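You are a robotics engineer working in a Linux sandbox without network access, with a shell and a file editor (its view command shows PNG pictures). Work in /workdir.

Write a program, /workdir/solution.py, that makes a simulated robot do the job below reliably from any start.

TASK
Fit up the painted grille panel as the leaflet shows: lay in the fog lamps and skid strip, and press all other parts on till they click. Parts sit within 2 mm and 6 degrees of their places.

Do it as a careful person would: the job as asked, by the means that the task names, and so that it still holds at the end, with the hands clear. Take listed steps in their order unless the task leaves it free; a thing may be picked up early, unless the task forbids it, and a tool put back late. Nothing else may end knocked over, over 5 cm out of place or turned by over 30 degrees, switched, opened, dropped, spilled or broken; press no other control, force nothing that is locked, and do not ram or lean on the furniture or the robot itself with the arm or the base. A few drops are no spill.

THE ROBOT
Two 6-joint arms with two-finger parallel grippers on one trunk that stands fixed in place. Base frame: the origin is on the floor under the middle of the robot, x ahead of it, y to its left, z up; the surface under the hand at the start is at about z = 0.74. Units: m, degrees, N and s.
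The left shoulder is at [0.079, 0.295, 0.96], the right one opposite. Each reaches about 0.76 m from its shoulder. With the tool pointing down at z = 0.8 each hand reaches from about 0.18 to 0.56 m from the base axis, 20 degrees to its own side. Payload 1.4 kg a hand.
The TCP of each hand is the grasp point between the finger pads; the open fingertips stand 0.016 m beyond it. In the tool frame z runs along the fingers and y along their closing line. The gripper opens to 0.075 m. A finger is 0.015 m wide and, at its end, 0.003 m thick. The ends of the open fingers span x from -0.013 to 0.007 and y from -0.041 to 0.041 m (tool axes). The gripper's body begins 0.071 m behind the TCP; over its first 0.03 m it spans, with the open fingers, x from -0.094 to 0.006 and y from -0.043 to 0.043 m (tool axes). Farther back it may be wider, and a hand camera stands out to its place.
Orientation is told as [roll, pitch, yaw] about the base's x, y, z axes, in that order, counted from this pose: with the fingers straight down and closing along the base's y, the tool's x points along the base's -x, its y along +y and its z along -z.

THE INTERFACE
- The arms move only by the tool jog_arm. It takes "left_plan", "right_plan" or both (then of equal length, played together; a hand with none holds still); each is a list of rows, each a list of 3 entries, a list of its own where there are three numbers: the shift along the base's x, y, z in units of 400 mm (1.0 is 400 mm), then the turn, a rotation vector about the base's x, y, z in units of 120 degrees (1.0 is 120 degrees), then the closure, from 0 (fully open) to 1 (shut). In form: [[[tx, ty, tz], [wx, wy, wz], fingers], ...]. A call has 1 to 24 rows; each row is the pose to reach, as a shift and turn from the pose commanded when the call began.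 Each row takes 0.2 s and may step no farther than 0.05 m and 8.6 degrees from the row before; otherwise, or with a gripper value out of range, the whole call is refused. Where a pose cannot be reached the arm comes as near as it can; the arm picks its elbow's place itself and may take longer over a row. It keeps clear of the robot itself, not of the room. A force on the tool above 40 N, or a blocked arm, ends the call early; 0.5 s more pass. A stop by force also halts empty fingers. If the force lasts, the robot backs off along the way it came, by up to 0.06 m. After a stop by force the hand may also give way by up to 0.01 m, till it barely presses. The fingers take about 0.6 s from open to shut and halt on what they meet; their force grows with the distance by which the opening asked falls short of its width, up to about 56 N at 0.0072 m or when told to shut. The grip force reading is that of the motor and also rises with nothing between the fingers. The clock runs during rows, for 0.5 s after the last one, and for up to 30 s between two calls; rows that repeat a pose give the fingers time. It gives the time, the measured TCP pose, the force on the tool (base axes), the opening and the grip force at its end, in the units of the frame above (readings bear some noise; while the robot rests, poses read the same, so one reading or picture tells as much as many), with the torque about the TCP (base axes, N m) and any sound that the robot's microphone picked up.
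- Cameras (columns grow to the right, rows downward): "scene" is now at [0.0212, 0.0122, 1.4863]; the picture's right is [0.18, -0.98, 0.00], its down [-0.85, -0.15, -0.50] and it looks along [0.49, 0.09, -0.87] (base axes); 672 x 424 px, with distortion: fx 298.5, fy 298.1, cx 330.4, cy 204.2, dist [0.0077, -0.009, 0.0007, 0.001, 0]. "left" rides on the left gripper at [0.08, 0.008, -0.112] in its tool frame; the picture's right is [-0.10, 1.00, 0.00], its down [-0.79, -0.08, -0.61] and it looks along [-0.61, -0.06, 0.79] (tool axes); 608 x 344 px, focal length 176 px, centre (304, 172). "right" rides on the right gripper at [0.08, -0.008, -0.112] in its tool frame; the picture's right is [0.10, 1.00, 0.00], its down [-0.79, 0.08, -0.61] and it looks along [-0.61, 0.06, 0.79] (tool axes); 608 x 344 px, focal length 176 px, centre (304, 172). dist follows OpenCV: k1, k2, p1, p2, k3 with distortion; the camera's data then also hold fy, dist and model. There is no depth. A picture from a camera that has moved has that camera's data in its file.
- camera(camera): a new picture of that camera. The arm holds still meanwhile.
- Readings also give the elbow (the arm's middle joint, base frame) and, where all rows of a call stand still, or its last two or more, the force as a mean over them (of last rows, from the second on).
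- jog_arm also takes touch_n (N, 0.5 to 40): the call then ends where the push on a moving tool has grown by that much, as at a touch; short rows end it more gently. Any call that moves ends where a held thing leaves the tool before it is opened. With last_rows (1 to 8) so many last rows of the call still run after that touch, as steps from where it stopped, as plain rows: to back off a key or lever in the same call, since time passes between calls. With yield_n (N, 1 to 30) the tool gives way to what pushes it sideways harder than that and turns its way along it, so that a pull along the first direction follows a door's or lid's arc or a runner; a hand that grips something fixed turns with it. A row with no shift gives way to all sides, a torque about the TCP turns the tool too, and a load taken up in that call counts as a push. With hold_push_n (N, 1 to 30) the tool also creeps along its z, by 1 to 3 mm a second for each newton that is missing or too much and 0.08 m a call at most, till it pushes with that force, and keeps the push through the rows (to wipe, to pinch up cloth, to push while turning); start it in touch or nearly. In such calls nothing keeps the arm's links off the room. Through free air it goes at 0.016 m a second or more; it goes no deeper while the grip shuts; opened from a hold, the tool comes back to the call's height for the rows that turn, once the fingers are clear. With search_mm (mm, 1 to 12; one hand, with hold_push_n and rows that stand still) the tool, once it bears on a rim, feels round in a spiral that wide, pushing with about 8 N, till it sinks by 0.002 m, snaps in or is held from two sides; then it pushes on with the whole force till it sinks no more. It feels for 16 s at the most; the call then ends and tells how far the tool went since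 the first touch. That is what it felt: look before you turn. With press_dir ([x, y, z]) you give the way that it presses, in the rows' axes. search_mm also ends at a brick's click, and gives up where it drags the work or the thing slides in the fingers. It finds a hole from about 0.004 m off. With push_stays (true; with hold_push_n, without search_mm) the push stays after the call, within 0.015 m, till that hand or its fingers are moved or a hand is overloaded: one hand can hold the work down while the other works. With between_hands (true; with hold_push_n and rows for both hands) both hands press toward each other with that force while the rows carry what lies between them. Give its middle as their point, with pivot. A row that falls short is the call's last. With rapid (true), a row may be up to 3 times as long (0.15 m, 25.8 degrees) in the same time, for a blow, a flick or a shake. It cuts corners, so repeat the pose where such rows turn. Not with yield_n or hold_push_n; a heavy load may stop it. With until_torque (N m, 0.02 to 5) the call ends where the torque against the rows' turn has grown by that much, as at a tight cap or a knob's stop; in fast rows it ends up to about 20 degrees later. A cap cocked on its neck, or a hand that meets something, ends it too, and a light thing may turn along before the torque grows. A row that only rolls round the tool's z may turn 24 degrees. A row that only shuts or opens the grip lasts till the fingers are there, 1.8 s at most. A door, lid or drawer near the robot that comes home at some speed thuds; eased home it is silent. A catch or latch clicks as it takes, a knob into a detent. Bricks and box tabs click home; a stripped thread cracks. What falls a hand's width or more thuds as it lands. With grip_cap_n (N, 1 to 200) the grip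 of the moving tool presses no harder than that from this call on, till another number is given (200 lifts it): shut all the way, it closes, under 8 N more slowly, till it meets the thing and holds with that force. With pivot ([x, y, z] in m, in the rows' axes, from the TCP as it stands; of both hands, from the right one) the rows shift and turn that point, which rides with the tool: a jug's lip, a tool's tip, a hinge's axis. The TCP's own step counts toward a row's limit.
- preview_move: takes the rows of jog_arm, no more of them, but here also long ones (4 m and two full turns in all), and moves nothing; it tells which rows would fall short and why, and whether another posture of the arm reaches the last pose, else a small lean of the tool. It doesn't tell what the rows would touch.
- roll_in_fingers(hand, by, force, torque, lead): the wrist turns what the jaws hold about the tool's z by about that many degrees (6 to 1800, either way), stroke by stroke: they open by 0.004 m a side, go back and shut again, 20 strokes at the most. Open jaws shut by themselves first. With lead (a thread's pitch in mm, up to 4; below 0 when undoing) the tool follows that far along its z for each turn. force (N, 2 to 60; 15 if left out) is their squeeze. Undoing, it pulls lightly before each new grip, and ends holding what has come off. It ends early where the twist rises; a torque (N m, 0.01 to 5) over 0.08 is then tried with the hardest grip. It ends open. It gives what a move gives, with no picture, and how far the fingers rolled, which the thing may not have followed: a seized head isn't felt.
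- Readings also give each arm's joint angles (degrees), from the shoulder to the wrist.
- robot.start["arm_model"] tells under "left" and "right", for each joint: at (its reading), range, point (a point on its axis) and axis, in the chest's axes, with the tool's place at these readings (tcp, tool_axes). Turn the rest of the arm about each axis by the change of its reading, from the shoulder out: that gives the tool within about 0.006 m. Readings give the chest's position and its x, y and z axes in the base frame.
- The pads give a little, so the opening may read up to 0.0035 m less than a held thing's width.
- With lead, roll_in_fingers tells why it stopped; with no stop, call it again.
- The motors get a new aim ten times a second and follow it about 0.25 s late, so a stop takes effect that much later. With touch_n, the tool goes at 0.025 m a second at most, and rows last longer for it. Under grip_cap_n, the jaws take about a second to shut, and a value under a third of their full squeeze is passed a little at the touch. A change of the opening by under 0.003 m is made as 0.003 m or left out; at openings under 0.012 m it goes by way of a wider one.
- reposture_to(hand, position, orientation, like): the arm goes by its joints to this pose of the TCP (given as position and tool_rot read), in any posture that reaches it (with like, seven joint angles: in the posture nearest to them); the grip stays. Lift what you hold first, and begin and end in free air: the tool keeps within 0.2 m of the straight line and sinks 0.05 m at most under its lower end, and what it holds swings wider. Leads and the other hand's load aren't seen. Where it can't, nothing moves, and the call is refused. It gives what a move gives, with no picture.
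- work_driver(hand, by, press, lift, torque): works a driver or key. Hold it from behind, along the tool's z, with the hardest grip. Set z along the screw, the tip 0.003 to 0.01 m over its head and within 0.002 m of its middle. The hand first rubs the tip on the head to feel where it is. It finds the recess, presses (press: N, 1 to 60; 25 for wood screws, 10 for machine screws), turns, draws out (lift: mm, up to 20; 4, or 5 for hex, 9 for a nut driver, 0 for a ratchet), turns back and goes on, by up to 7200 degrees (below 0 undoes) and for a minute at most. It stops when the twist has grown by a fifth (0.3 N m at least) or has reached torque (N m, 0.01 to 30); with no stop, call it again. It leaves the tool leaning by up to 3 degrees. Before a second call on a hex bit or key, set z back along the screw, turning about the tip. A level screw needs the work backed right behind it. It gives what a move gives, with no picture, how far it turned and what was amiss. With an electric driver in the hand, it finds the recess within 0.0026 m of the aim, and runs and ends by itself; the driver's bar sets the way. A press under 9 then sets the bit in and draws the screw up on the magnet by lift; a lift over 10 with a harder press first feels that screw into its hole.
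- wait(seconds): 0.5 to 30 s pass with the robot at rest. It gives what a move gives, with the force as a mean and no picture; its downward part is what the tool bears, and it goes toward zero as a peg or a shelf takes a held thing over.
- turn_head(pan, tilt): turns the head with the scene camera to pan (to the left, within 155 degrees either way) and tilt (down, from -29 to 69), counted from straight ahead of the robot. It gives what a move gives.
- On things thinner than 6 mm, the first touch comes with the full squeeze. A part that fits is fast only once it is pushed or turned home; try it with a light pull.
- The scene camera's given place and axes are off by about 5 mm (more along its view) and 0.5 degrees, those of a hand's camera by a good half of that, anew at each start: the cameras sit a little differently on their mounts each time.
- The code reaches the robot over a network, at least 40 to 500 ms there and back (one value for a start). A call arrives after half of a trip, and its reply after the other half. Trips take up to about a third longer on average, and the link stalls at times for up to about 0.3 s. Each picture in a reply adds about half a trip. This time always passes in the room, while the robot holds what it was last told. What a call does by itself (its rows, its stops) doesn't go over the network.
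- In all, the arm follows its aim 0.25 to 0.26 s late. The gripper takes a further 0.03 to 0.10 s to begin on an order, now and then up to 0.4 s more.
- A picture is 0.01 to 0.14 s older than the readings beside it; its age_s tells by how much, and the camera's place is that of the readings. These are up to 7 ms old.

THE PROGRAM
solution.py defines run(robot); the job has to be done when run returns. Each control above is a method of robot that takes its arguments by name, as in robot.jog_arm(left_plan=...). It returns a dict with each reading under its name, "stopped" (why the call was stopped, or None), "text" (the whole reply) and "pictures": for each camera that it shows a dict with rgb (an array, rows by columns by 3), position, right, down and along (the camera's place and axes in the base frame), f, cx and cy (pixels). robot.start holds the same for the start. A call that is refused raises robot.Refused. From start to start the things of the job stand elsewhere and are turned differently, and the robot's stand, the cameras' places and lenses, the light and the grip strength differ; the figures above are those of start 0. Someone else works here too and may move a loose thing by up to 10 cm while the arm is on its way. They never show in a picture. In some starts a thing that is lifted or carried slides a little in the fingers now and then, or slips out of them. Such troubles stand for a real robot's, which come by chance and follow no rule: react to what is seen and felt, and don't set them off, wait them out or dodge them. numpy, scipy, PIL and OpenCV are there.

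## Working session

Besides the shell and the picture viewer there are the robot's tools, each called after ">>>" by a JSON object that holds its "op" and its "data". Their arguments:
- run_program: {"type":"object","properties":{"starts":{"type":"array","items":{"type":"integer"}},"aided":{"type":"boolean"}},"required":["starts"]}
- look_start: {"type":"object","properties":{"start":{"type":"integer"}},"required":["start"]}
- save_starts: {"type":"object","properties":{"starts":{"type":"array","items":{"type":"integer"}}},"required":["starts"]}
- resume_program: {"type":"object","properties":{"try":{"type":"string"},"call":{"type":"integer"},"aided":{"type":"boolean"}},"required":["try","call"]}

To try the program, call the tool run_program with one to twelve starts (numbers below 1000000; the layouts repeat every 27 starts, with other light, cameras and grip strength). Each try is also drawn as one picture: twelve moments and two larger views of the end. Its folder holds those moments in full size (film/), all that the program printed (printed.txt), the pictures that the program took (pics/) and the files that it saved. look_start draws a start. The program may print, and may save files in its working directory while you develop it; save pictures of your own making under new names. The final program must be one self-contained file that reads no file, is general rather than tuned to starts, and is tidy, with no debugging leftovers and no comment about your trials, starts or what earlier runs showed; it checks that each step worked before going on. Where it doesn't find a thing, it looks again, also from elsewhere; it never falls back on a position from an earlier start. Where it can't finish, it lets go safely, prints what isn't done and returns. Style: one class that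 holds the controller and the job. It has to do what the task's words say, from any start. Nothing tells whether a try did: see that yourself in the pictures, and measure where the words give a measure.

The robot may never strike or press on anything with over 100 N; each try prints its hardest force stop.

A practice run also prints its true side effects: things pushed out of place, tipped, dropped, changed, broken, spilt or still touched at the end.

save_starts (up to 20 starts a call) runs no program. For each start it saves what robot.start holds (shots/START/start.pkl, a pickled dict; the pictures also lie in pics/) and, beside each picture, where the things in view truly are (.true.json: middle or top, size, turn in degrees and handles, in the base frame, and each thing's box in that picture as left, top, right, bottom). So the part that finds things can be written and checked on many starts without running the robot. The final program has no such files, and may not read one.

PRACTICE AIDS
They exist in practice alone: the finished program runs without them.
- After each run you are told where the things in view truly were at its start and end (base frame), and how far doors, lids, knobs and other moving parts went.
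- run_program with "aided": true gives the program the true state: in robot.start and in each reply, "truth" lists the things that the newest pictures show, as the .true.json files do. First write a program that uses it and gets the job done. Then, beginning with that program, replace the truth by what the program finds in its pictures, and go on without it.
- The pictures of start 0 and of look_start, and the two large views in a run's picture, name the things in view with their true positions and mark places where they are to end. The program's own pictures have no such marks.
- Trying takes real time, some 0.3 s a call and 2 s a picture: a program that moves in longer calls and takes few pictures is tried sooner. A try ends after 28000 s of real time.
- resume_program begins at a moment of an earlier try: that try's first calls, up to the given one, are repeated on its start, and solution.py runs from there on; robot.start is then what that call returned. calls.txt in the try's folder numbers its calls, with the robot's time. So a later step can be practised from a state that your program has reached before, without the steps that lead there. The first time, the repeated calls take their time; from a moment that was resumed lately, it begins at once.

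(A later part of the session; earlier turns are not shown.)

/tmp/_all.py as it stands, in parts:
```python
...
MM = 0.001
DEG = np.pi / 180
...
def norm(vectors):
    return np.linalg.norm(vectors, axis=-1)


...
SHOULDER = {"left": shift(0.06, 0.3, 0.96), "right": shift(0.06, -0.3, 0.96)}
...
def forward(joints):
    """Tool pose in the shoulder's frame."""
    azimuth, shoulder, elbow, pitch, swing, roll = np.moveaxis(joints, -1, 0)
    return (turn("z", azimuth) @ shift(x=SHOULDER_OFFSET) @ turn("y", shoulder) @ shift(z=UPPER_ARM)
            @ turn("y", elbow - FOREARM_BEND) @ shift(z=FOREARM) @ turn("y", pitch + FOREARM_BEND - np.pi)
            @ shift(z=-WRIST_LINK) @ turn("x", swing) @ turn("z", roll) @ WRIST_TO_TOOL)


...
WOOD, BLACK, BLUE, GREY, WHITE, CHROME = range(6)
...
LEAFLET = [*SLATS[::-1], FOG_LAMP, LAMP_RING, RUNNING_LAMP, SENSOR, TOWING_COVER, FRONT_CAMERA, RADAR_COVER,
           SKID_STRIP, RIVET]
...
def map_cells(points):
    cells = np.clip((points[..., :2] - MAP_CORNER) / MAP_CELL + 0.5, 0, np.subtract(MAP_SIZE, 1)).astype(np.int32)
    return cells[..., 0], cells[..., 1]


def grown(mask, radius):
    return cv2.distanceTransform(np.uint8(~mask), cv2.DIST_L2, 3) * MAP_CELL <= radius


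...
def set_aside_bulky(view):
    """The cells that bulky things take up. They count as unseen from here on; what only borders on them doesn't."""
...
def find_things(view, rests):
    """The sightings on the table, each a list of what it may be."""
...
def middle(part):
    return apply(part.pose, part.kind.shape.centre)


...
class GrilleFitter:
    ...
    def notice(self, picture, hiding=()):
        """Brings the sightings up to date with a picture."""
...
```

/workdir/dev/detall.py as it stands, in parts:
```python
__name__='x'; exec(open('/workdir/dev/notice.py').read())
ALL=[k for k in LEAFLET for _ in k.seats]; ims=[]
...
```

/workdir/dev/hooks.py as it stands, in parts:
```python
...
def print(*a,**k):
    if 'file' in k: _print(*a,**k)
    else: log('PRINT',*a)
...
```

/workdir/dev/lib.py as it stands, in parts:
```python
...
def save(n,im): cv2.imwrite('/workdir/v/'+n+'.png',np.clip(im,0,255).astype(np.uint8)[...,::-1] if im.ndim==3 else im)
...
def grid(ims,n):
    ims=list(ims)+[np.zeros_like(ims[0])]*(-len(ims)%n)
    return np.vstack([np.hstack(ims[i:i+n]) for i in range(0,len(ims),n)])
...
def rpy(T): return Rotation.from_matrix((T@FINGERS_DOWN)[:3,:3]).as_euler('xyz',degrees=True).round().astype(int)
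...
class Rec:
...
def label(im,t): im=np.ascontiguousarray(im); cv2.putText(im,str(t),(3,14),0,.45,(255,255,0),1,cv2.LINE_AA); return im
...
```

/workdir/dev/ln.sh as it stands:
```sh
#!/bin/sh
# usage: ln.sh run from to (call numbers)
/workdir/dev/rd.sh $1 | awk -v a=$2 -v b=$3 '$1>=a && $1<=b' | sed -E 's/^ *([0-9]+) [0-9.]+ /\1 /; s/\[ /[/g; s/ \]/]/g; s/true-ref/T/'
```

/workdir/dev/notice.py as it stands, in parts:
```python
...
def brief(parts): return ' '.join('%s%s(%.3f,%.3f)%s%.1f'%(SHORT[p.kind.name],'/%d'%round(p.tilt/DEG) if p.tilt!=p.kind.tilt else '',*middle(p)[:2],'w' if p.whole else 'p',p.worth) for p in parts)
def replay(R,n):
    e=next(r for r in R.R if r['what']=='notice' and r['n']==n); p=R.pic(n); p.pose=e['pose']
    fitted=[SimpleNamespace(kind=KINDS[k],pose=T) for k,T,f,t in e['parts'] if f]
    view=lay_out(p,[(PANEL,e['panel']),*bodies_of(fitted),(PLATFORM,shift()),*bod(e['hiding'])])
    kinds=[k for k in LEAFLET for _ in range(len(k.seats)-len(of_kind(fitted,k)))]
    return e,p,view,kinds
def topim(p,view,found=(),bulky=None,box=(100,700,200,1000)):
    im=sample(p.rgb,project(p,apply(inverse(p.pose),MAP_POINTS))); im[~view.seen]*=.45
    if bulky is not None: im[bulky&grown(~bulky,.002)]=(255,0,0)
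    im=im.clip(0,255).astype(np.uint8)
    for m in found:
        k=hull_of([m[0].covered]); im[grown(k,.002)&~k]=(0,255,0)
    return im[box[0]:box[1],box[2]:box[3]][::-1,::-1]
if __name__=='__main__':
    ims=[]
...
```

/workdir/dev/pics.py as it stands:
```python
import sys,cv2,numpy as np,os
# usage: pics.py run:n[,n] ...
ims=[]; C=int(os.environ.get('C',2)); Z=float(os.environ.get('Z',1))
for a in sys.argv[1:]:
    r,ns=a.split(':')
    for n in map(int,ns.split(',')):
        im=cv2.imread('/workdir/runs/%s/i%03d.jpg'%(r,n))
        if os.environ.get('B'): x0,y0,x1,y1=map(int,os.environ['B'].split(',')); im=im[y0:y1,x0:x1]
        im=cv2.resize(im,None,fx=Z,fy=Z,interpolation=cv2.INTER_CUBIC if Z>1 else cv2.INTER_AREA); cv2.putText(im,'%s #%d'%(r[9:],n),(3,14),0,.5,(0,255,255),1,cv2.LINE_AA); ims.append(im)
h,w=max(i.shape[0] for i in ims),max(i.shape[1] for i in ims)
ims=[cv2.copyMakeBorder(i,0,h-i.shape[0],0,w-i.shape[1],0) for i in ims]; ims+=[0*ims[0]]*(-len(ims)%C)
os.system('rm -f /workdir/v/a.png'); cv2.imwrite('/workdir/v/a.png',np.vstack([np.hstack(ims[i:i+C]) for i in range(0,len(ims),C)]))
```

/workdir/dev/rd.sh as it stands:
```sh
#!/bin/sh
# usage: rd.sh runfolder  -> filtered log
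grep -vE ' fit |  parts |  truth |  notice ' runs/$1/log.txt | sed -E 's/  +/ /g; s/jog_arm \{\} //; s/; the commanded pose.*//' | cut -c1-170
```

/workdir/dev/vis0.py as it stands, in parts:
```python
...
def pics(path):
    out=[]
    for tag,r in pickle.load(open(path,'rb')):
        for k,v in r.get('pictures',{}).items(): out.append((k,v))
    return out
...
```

```bash
cd /workdir && cat > dev/near.py <<'E'
exec(open('/workdir/dev/notice.py').read().split("if __name__")[0])
# usage: near.py run:x,y,half:n,n  -> top view and 'present' round a place
ims=[]
for a in sys.argv[1:]:
    r,c,ns=a.split(':'); R=Rec(r); x,y,h=map(float,c.split(','))
    (x0,x1),(y0,y1)=map_cells(np.array([[x-h,y-h],[x+h,y+h]]))
    ground=set_aside_bulky(replay(R,1)[2])
    for n in map(int,ns.split(',')):
        e,p,view,kinds=replay(R,n); bulky=set_aside_bulky(view)
        if R.pics[n]['cam']!='scene': bulky|=ground; exec(os.environ.get('M','view.present &= ~grown(ground, 6 * MM)'))
        found=find_things(view,[(k,k.tilt) for k in LEAFLET if any(k is x for x in kinds)])
        print(r,n,'eye',view.eye,' ; '.join(brief(m[:3]) for m in found if norm(middle(m[0])[:2]-(x,y))<h))
        S=int(os.environ.get('S',220)); z=lambda im:cv2.resize(np.ascontiguousarray(im),(S,S),interpolation=cv2.INTER_NEAREST)
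        ev=np.uint8(127+127*view.evidence[[BLACK,GREY,BLUE]].transpose(1,2,0))
        ims.append(np.vstack([label(z(topim(p,view,found,bulky,(x0,x1,y0,y1))),'%s #%d'%(r[9:],n)),z(ev[x0:x1,y0:y1][::-1,::-1])]))
save('a',grid(ims,int(os.environ.get('C',6))))
E
OMP_NUM_THREADS=1 timeout 400 python3 dev/near.py 019_start39:.475,-.29,.07:145,149,150 019_start47:.62,-.2,.19:149,151,155
```

```text
019_start39 145 eye [ 0.44 -0.28  0.94] rivet(0.470,-0.295)w0.4 radar(0.474,-0.286)w-0.0 strip(0.441,-0.256)w-52.6
019_start39 149 eye [ 0.44 -0.28  0.94] rivet(0.470,-0.295)w0.3 radar(0.476,-0.285)w-1.7 strip(0.441,-0.256)w-60.9
019_start39 150 eye [0.21 0.39 1.02] 
019_start47 149 eye [ 0.49 -0.32  0.96] 
019_start47 151 eye [ 0.49 -0.33  0.96] 
019_start47 155 eye [ 0.49 -0.32  0.96] rivet(0.590,-0.278)p-0.3 strip(0.612,-0.252)p-15.4
```

View /workdir/v/a.png

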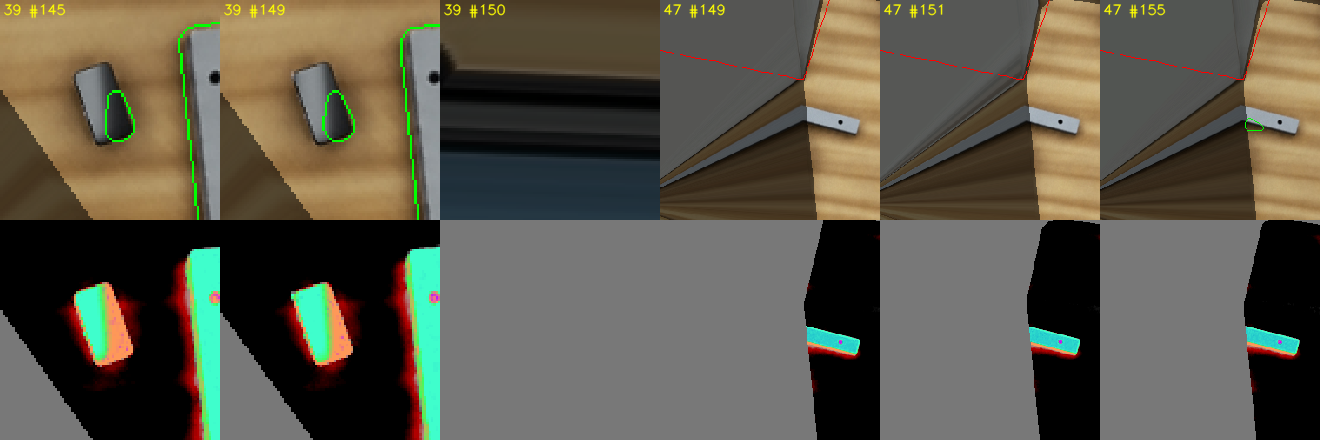

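```bash
cd /workdir && dev/ln.sh 019_start43 895 930 | cut -c1-150; grep -E "^ *9(26|28|46) .*out of reach," runs/019_start43/log.txt | grep -oE "row [0-9]+ \(.*"; python3 - <<'E'
exec(open('/workdir/dev/lib.py').read())
R=Rec('019_start43')
for e in [e for e in R.R if e['what']=='steer'][-2:]:
    T=SHOULDER[e['arm']]@forward(e['q']); print(e['call'],e['by'],e['q']/DEG,T[:3,3],rpy(T))
E
Z=.9 python3 dev/pics.py 019_start43:214,215,217,218
```

```text
895 press rivet right L1/-1 [10, 16, 2] ok
899 PLAN rivet right cost 157 at [174.3 -323.2] [1 9 3] -> [1 9 -28] w31 STOP [288.1 159.8] #214 
903 sight #215 [-5.1 -0.5 27.8 0. -0.5 -0.1] 
905 felt 4.5 False
907 sight #216 [-2.9 0.3 26.1 -0.2 0.1 0.] 
911 felt 9.1 False
913 sight #217 [-2.2 0.1 26.9 0. 0. -0.] 
919 felt 15.4 False
920 PRINT Trouble: the fingers don't get round the push rivet.
924 PLAN rivet right cost 127 at [213.9 -271.2] [0 9 -5] -> [0 9 -61] w19 STOP [286.3 -66.3] #218 
926 F [1.0, 0.4, 0.1] w 0.025 right hand out of reach, approached as far as the arm can: row 21 (row 21: the arm would meet the robot's body; short by
926 PRINT Trouble: the right arm was held up (out of reach).
928 F [0.7, 0.5, 0.1] w 0.0341 right hand out of reach, approached as far as the arm can: row 1 (row 1: the arm would meet the robot's body; short by 
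928 PRINT Trouble: the right arm was held up (out of reach).
930 F [-0.1, -0.7, 0.0] w 0.0429 right hand out of reach, approached as far as the arm can: row 1 (row 1: the arm would meet the robot's body; short b
930 PRINT Trouble: the right arm was held up (out of reach).
row 21 (row 21: the arm would meet the robot's body; short by 0.004 m and 5.0 degrees)
row 1 (row 1: the arm would meet the robot's body; short by 0.011 m and 0.0 degrees)
row 1 (row 1: the arm would meet the robot's body; short by 0.01 m and 0.0 degrees)
922 ['free_hands', 'let_go', 'rise', 'go'] [-10.12   1.41 146.74  42.59  -3.23  15.04] [ 0.17 -0.34  0.82] [ 0 11  5]
923 ['single_out', 'view_spots', 'travel', 'cross'] [ 36.66  11.84 131.31  42.99  -1.73  47.78] [ 0.25 -0.2   0.82] [ 3  5 85]
```

View /workdir/v/a.png

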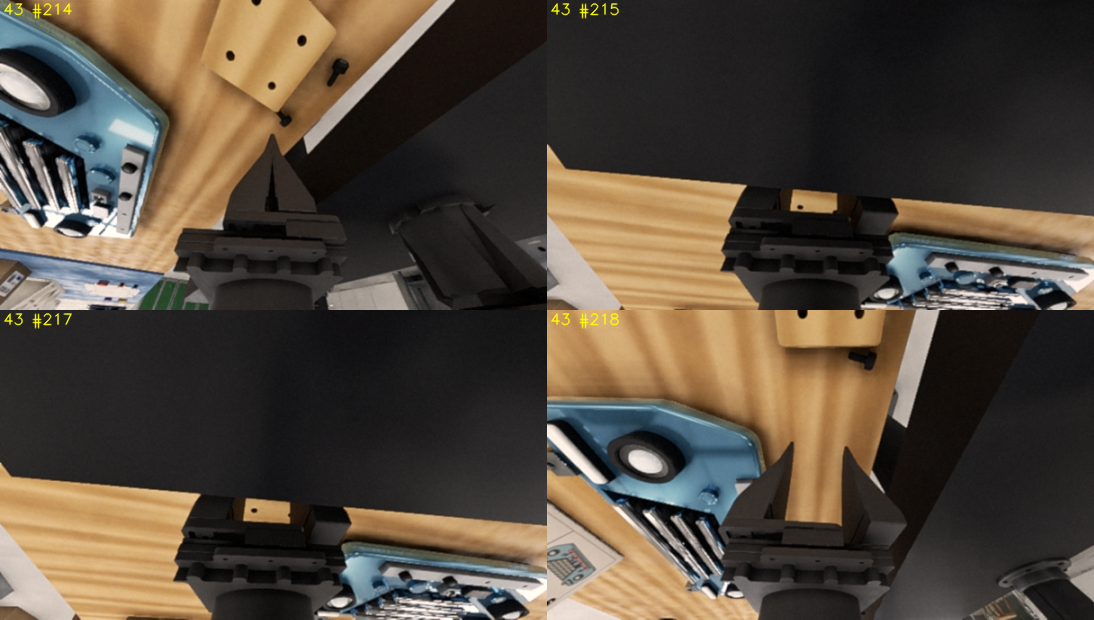

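```bash
cd /workdir && f(){ dev/ln.sh $@ | grep -v -E "sight|PRINT" | cut -c1-125; echo; }; f 019_start45 385 445; f 019_start45 650 740 | head -30; f 019_start47 108 137
```

```text
386 #98 at [2.8 2.5 6.3 0.4 -0.6 -0.1] Fz 1 T [1.5 1.7 8.5] yaw 95 tilt 1
388 #99 at [2.4 -0.3 5.5 -0.3 -0.6 0.] Fz 5 T [-1.5 1.7 7.5] yaw 95 tilt 0
390 #100 at [1. -0.4 4.2 -0.1 -0.3 -0.2] Fz 4 T [-1.5 3.7 6.5] yaw 95 tilt 4
392 #101 at [-2.3 -0.9 4.1 0.1 -0.4 0.3] Fz 5 T [-2.5 6.7 5.5] yaw 96 tilt 5
394 #102 at [0.4 3.1 8.5 0.3 -0.5 0.3] Fz 3 T [1.5 4.7 10.5] yaw 96 tilt 5
396 #103 at [-3.4 -0.7 4. 0.1 -0.1 -0.1] Fz 2 T [-2.5 7.7 5.5] yaw 95 tilt 5
397 inserted run
414 press run right L1/0 [10, 18, 22, 27, 29, 32, 2] NOCLICK
428 press run right L7/-0 [10, 19, 22, 27, 30, 32, 7] NOCLICK
442 TAKEBACK gap 14.6

651 #157 at [-0.5 -0.3 6.7 0.4 -0.2 0.2] Fz 5 T [-2.4 2.4 8.5] yaw 96 tilt 16
653 #158 at [-1.2 1.7 9.6 0.7 -0. 0.1] Fz 6 T [-0.4 2.4 11.5] yaw 96 tilt 16
655 #159 at [-0.3 -0.3 6.6 0.6 0.1 -0.] Fz 4 T [-2.4 1.4 8.5] yaw 96 tilt 16
657 #160 at [0. -0.8 6.4 0.2 -0.3 0.1] Fz 4 T [-2.4 1.4 8.5] yaw 96 tilt 16
659 #161 at [-0.4 -1.1 6.4 0.5 -0.1 -0.] Fz 4 T [-3.4 1.4 8.5] yaw 96 tilt 16
661 #162 at [-4.7 1. 9.9 1.3 1.1 0.1] Fz 4 T [-1.4 6.4 12.5] yaw 96 tilt 17
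663 #163 at [-0.8 0.7 9.2 0.8 0.2 -0.2] Fz 6 T [-1.4 2.4 11.5] yaw 96 tilt 16
665 #164 at [-0.5 -2.3 4.7 1.2 0.4 -0.5] Fz 2 T [-4.4 1.4 6.5] yaw 95 tilt 17
666 inserted cam
680 press cam right L3/1 [11, 19, 23, 25, 30, 33, 5] NOCLICK
694 press cam right L7/-1 [8, 18, 23, 26, 29, 33, 4] NOCLICK
702 TAKEBACK gap 25.0
707 #168 at [497.1 -160.4 7.5 -68. 71. -72.2] Fz 1 
714 PLAN cam right cost 32 at [266.2 -420.] [0 38 -87] -> [0 -52 5] w26 seat #169 T [-3. 0.5 0.] yaw 2 tilt 74
720 felt 1.3 True
726 picked #172 gap 25.0 grip [0.3 0.1 0.4 0.1 -0.2 0.1] T [-1.2 0.5 0.1] yaw 2 tilt 74
730 #173 at [1.4 -0.5 23.8 -0.4 -0.2 0.2] Fz 1 T [-1.4 0.4 25.5] yaw 96 tilt 15
732 #174 at [0.7 -0.2 14.5 -0.3 -0.3 0.2] Fz -0 T [-1.4 1.4 16.5] yaw 96 tilt 15
734 #175 at [-0.3 -0.3 6.6 0.9 -0.2 0.] Fz 4 T [-2.4 2.4 8.5] yaw 96 tilt 16
736 #176 at [-1.5 1.8 10. 1. 0.2 -0.1] Fz 4 T [-0.4 3.4 11.5] yaw 95 tilt 16
738 #177 at [0.2 -0. 6.9 0.3 -0. -0.1] Fz 5 T [-1.4 1.4 8.5] yaw 95 tilt 16
740 #178 at [0.1 0.2 6.9 0.5 0.3 -0.2] Fz 4 T [-1.4 1.4 8.5] yaw 95 tilt 16

109 felt -0.5 True
114 picked #33 gap 10.6 grip [1.3 -0. 2.1 -0.1 0.3 -0.5] T [1.8 8.1 0.2] yaw -96 tilt 0
117 #34 at [-1. 1.9 20.8 -0.1 -0.1 0.1] Fz -1 T [-0.7 8.7 21.] yaw -97 tilt 0
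119 #35 at [-0.3 0.9 12.8 0.1 -0. 0.1] Fz -1 T [0.3 8.7 13.] yaw -97 tilt 0
121 #36 at [0.3 -0.8 2.3 0.1 -0.5 -0.3] Fz 3 T [2.3 9.7 4.] yaw -97 tilt 2
122 inserted s2
135 press s2 right L24/-0 [10, 18, 22, 26, 30, 1] NOCLICK
```

```bash
cd /workdir && f(){ dev/ln.sh $@ | grep -v -E "PRINT" | cut -c1-135; echo; }; f 019_start43 36 62; f 019_start43 100 127; f 019_start39 745 772;  f 019_start28 392 412
```

```text
37 PLAN s4 right cost 6 at [261. 238.5] [0 -20 82] -> [0 -20 85] w12 seat #14 T [1. -6.5 0.] yaw -99 tilt 0
41 sight #15 [3.2 -13.6 19.5 0.2 -0.2 -0.5] T [3. 5.2 0.] yaw -98 tilt 0
43 felt 1.0 True
44 sight #16 [-2.2 0.5 -5.9 -0.2 0.2 -0.] T [2.4 5.8 0.] yaw -98 tilt 0
48 picked #17 gap 10.9 grip [-0.3 -0.1 0.4 -0. -1.2 -0.1] T [2.8 5.8 -0.1] yaw -98 tilt 0
51 #18 at [-0.9 0.4 20. 0.1 0.2 -0.4] Fz -0 T [1.1 2.4 20.] yaw -96 tilt 1
53 #19 at [-0.9 -0.1 9.9 0.3 0.2 -0.] Fz -0 T [1.1 2.4 10.] yaw -95 tilt 1
55 #20 at [1.1 -1.9 6.2 -0.2 -0.4 0.] Fz 9 T [3.1 4.4 7.] yaw -95 tilt 0
57 #21 at [0.1 -0.9 6. -0. -0.2 -0.4] Fz 7 T [2.1 3.4 7.] yaw -96 tilt 0
59 #22 at [1. -0.7 6.1 -0.4 -0.2 -0.] Fz 9 T [2.1 4.4 7.] yaw -95 tilt 0
61 #23 at [-0.3 1.6 5.9 0.1 0.1 0.4] Fz 8 T [-0.9 3.4 7.] yaw -95 tilt 0

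105 picked #38 gap 10.9 grip [1. -0.1 1.4 0.1 -0.3 0.1] T [1. -5. 0.4] yaw -98 tilt 0
108 #39 at [-1. 1. 19.8 0.4 0.3 0.1] Fz -0 T [-0.9 -7.6 20.] yaw -95 tilt 1
110 #40 at [-1.1 1.3 11.3 0.2 0.2 -0.1] Fz 0 T [-0.9 -7.6 12.] yaw -95 tilt 0
112 #41 at [1.5 -0.4 0.9 0.2 -0.4 -0.3] Fz 6 T [1.1 -5.6 4.] yaw -95 tilt 2
113 inserted s4
126 press s4 right L25/-0 [12, 18, 22, 26, 30, 5] NOCLICK

749 F [-0.1, -0.4, 18.2] w 0.0 heard: snap
750 press rivet right L1/-1 [10, 18, 3] ok
754 PLAN rivet right cost 95 at [495.3 -164.7] [0 0 -98] -> [0 0 22] w31 STOP [383. -237.2] #193 
758 sight #194 [-0.5 0.2 43.3 -0.4 0.1 1.2] 
760 felt -0.1 True
761 sight #195 [-0.6 -1.5 -0.6 -0.1 -0.2 -0.3] 
765 picked #195 gap 27.6 grip [-0. -0. -0. -0. -0. -0.] 
768 #196 at [0.9 16.9 5.5 -0.5 -0.2 -0.2] Fz 0 
769 F [0.0, -0.1, 0.0] w 0.0276 stopped in row 6 (right hand): the force on the tool passed its limit at 40 N (the readings are from af

392 PLAN sens right cost 0 at [363. -373.5] [0 0 57] -> [0 0 9] w22 seat #104 T [5. 1.5 -0.5] yaw 28 tilt 0
395 sight #105 [-0.5 -1.2 31.4 0.3 0.2 -0.2] T [4.8 1.3 -0.5] yaw 28 tilt 0
399 felt 12.1 False
410 PLAN sens right cost 0 at [277.5 -294.] [0 0 58] -> [0 0 9] w22 seat #106 T [3.5 2. -0.5] yaw 147 tilt 0
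```

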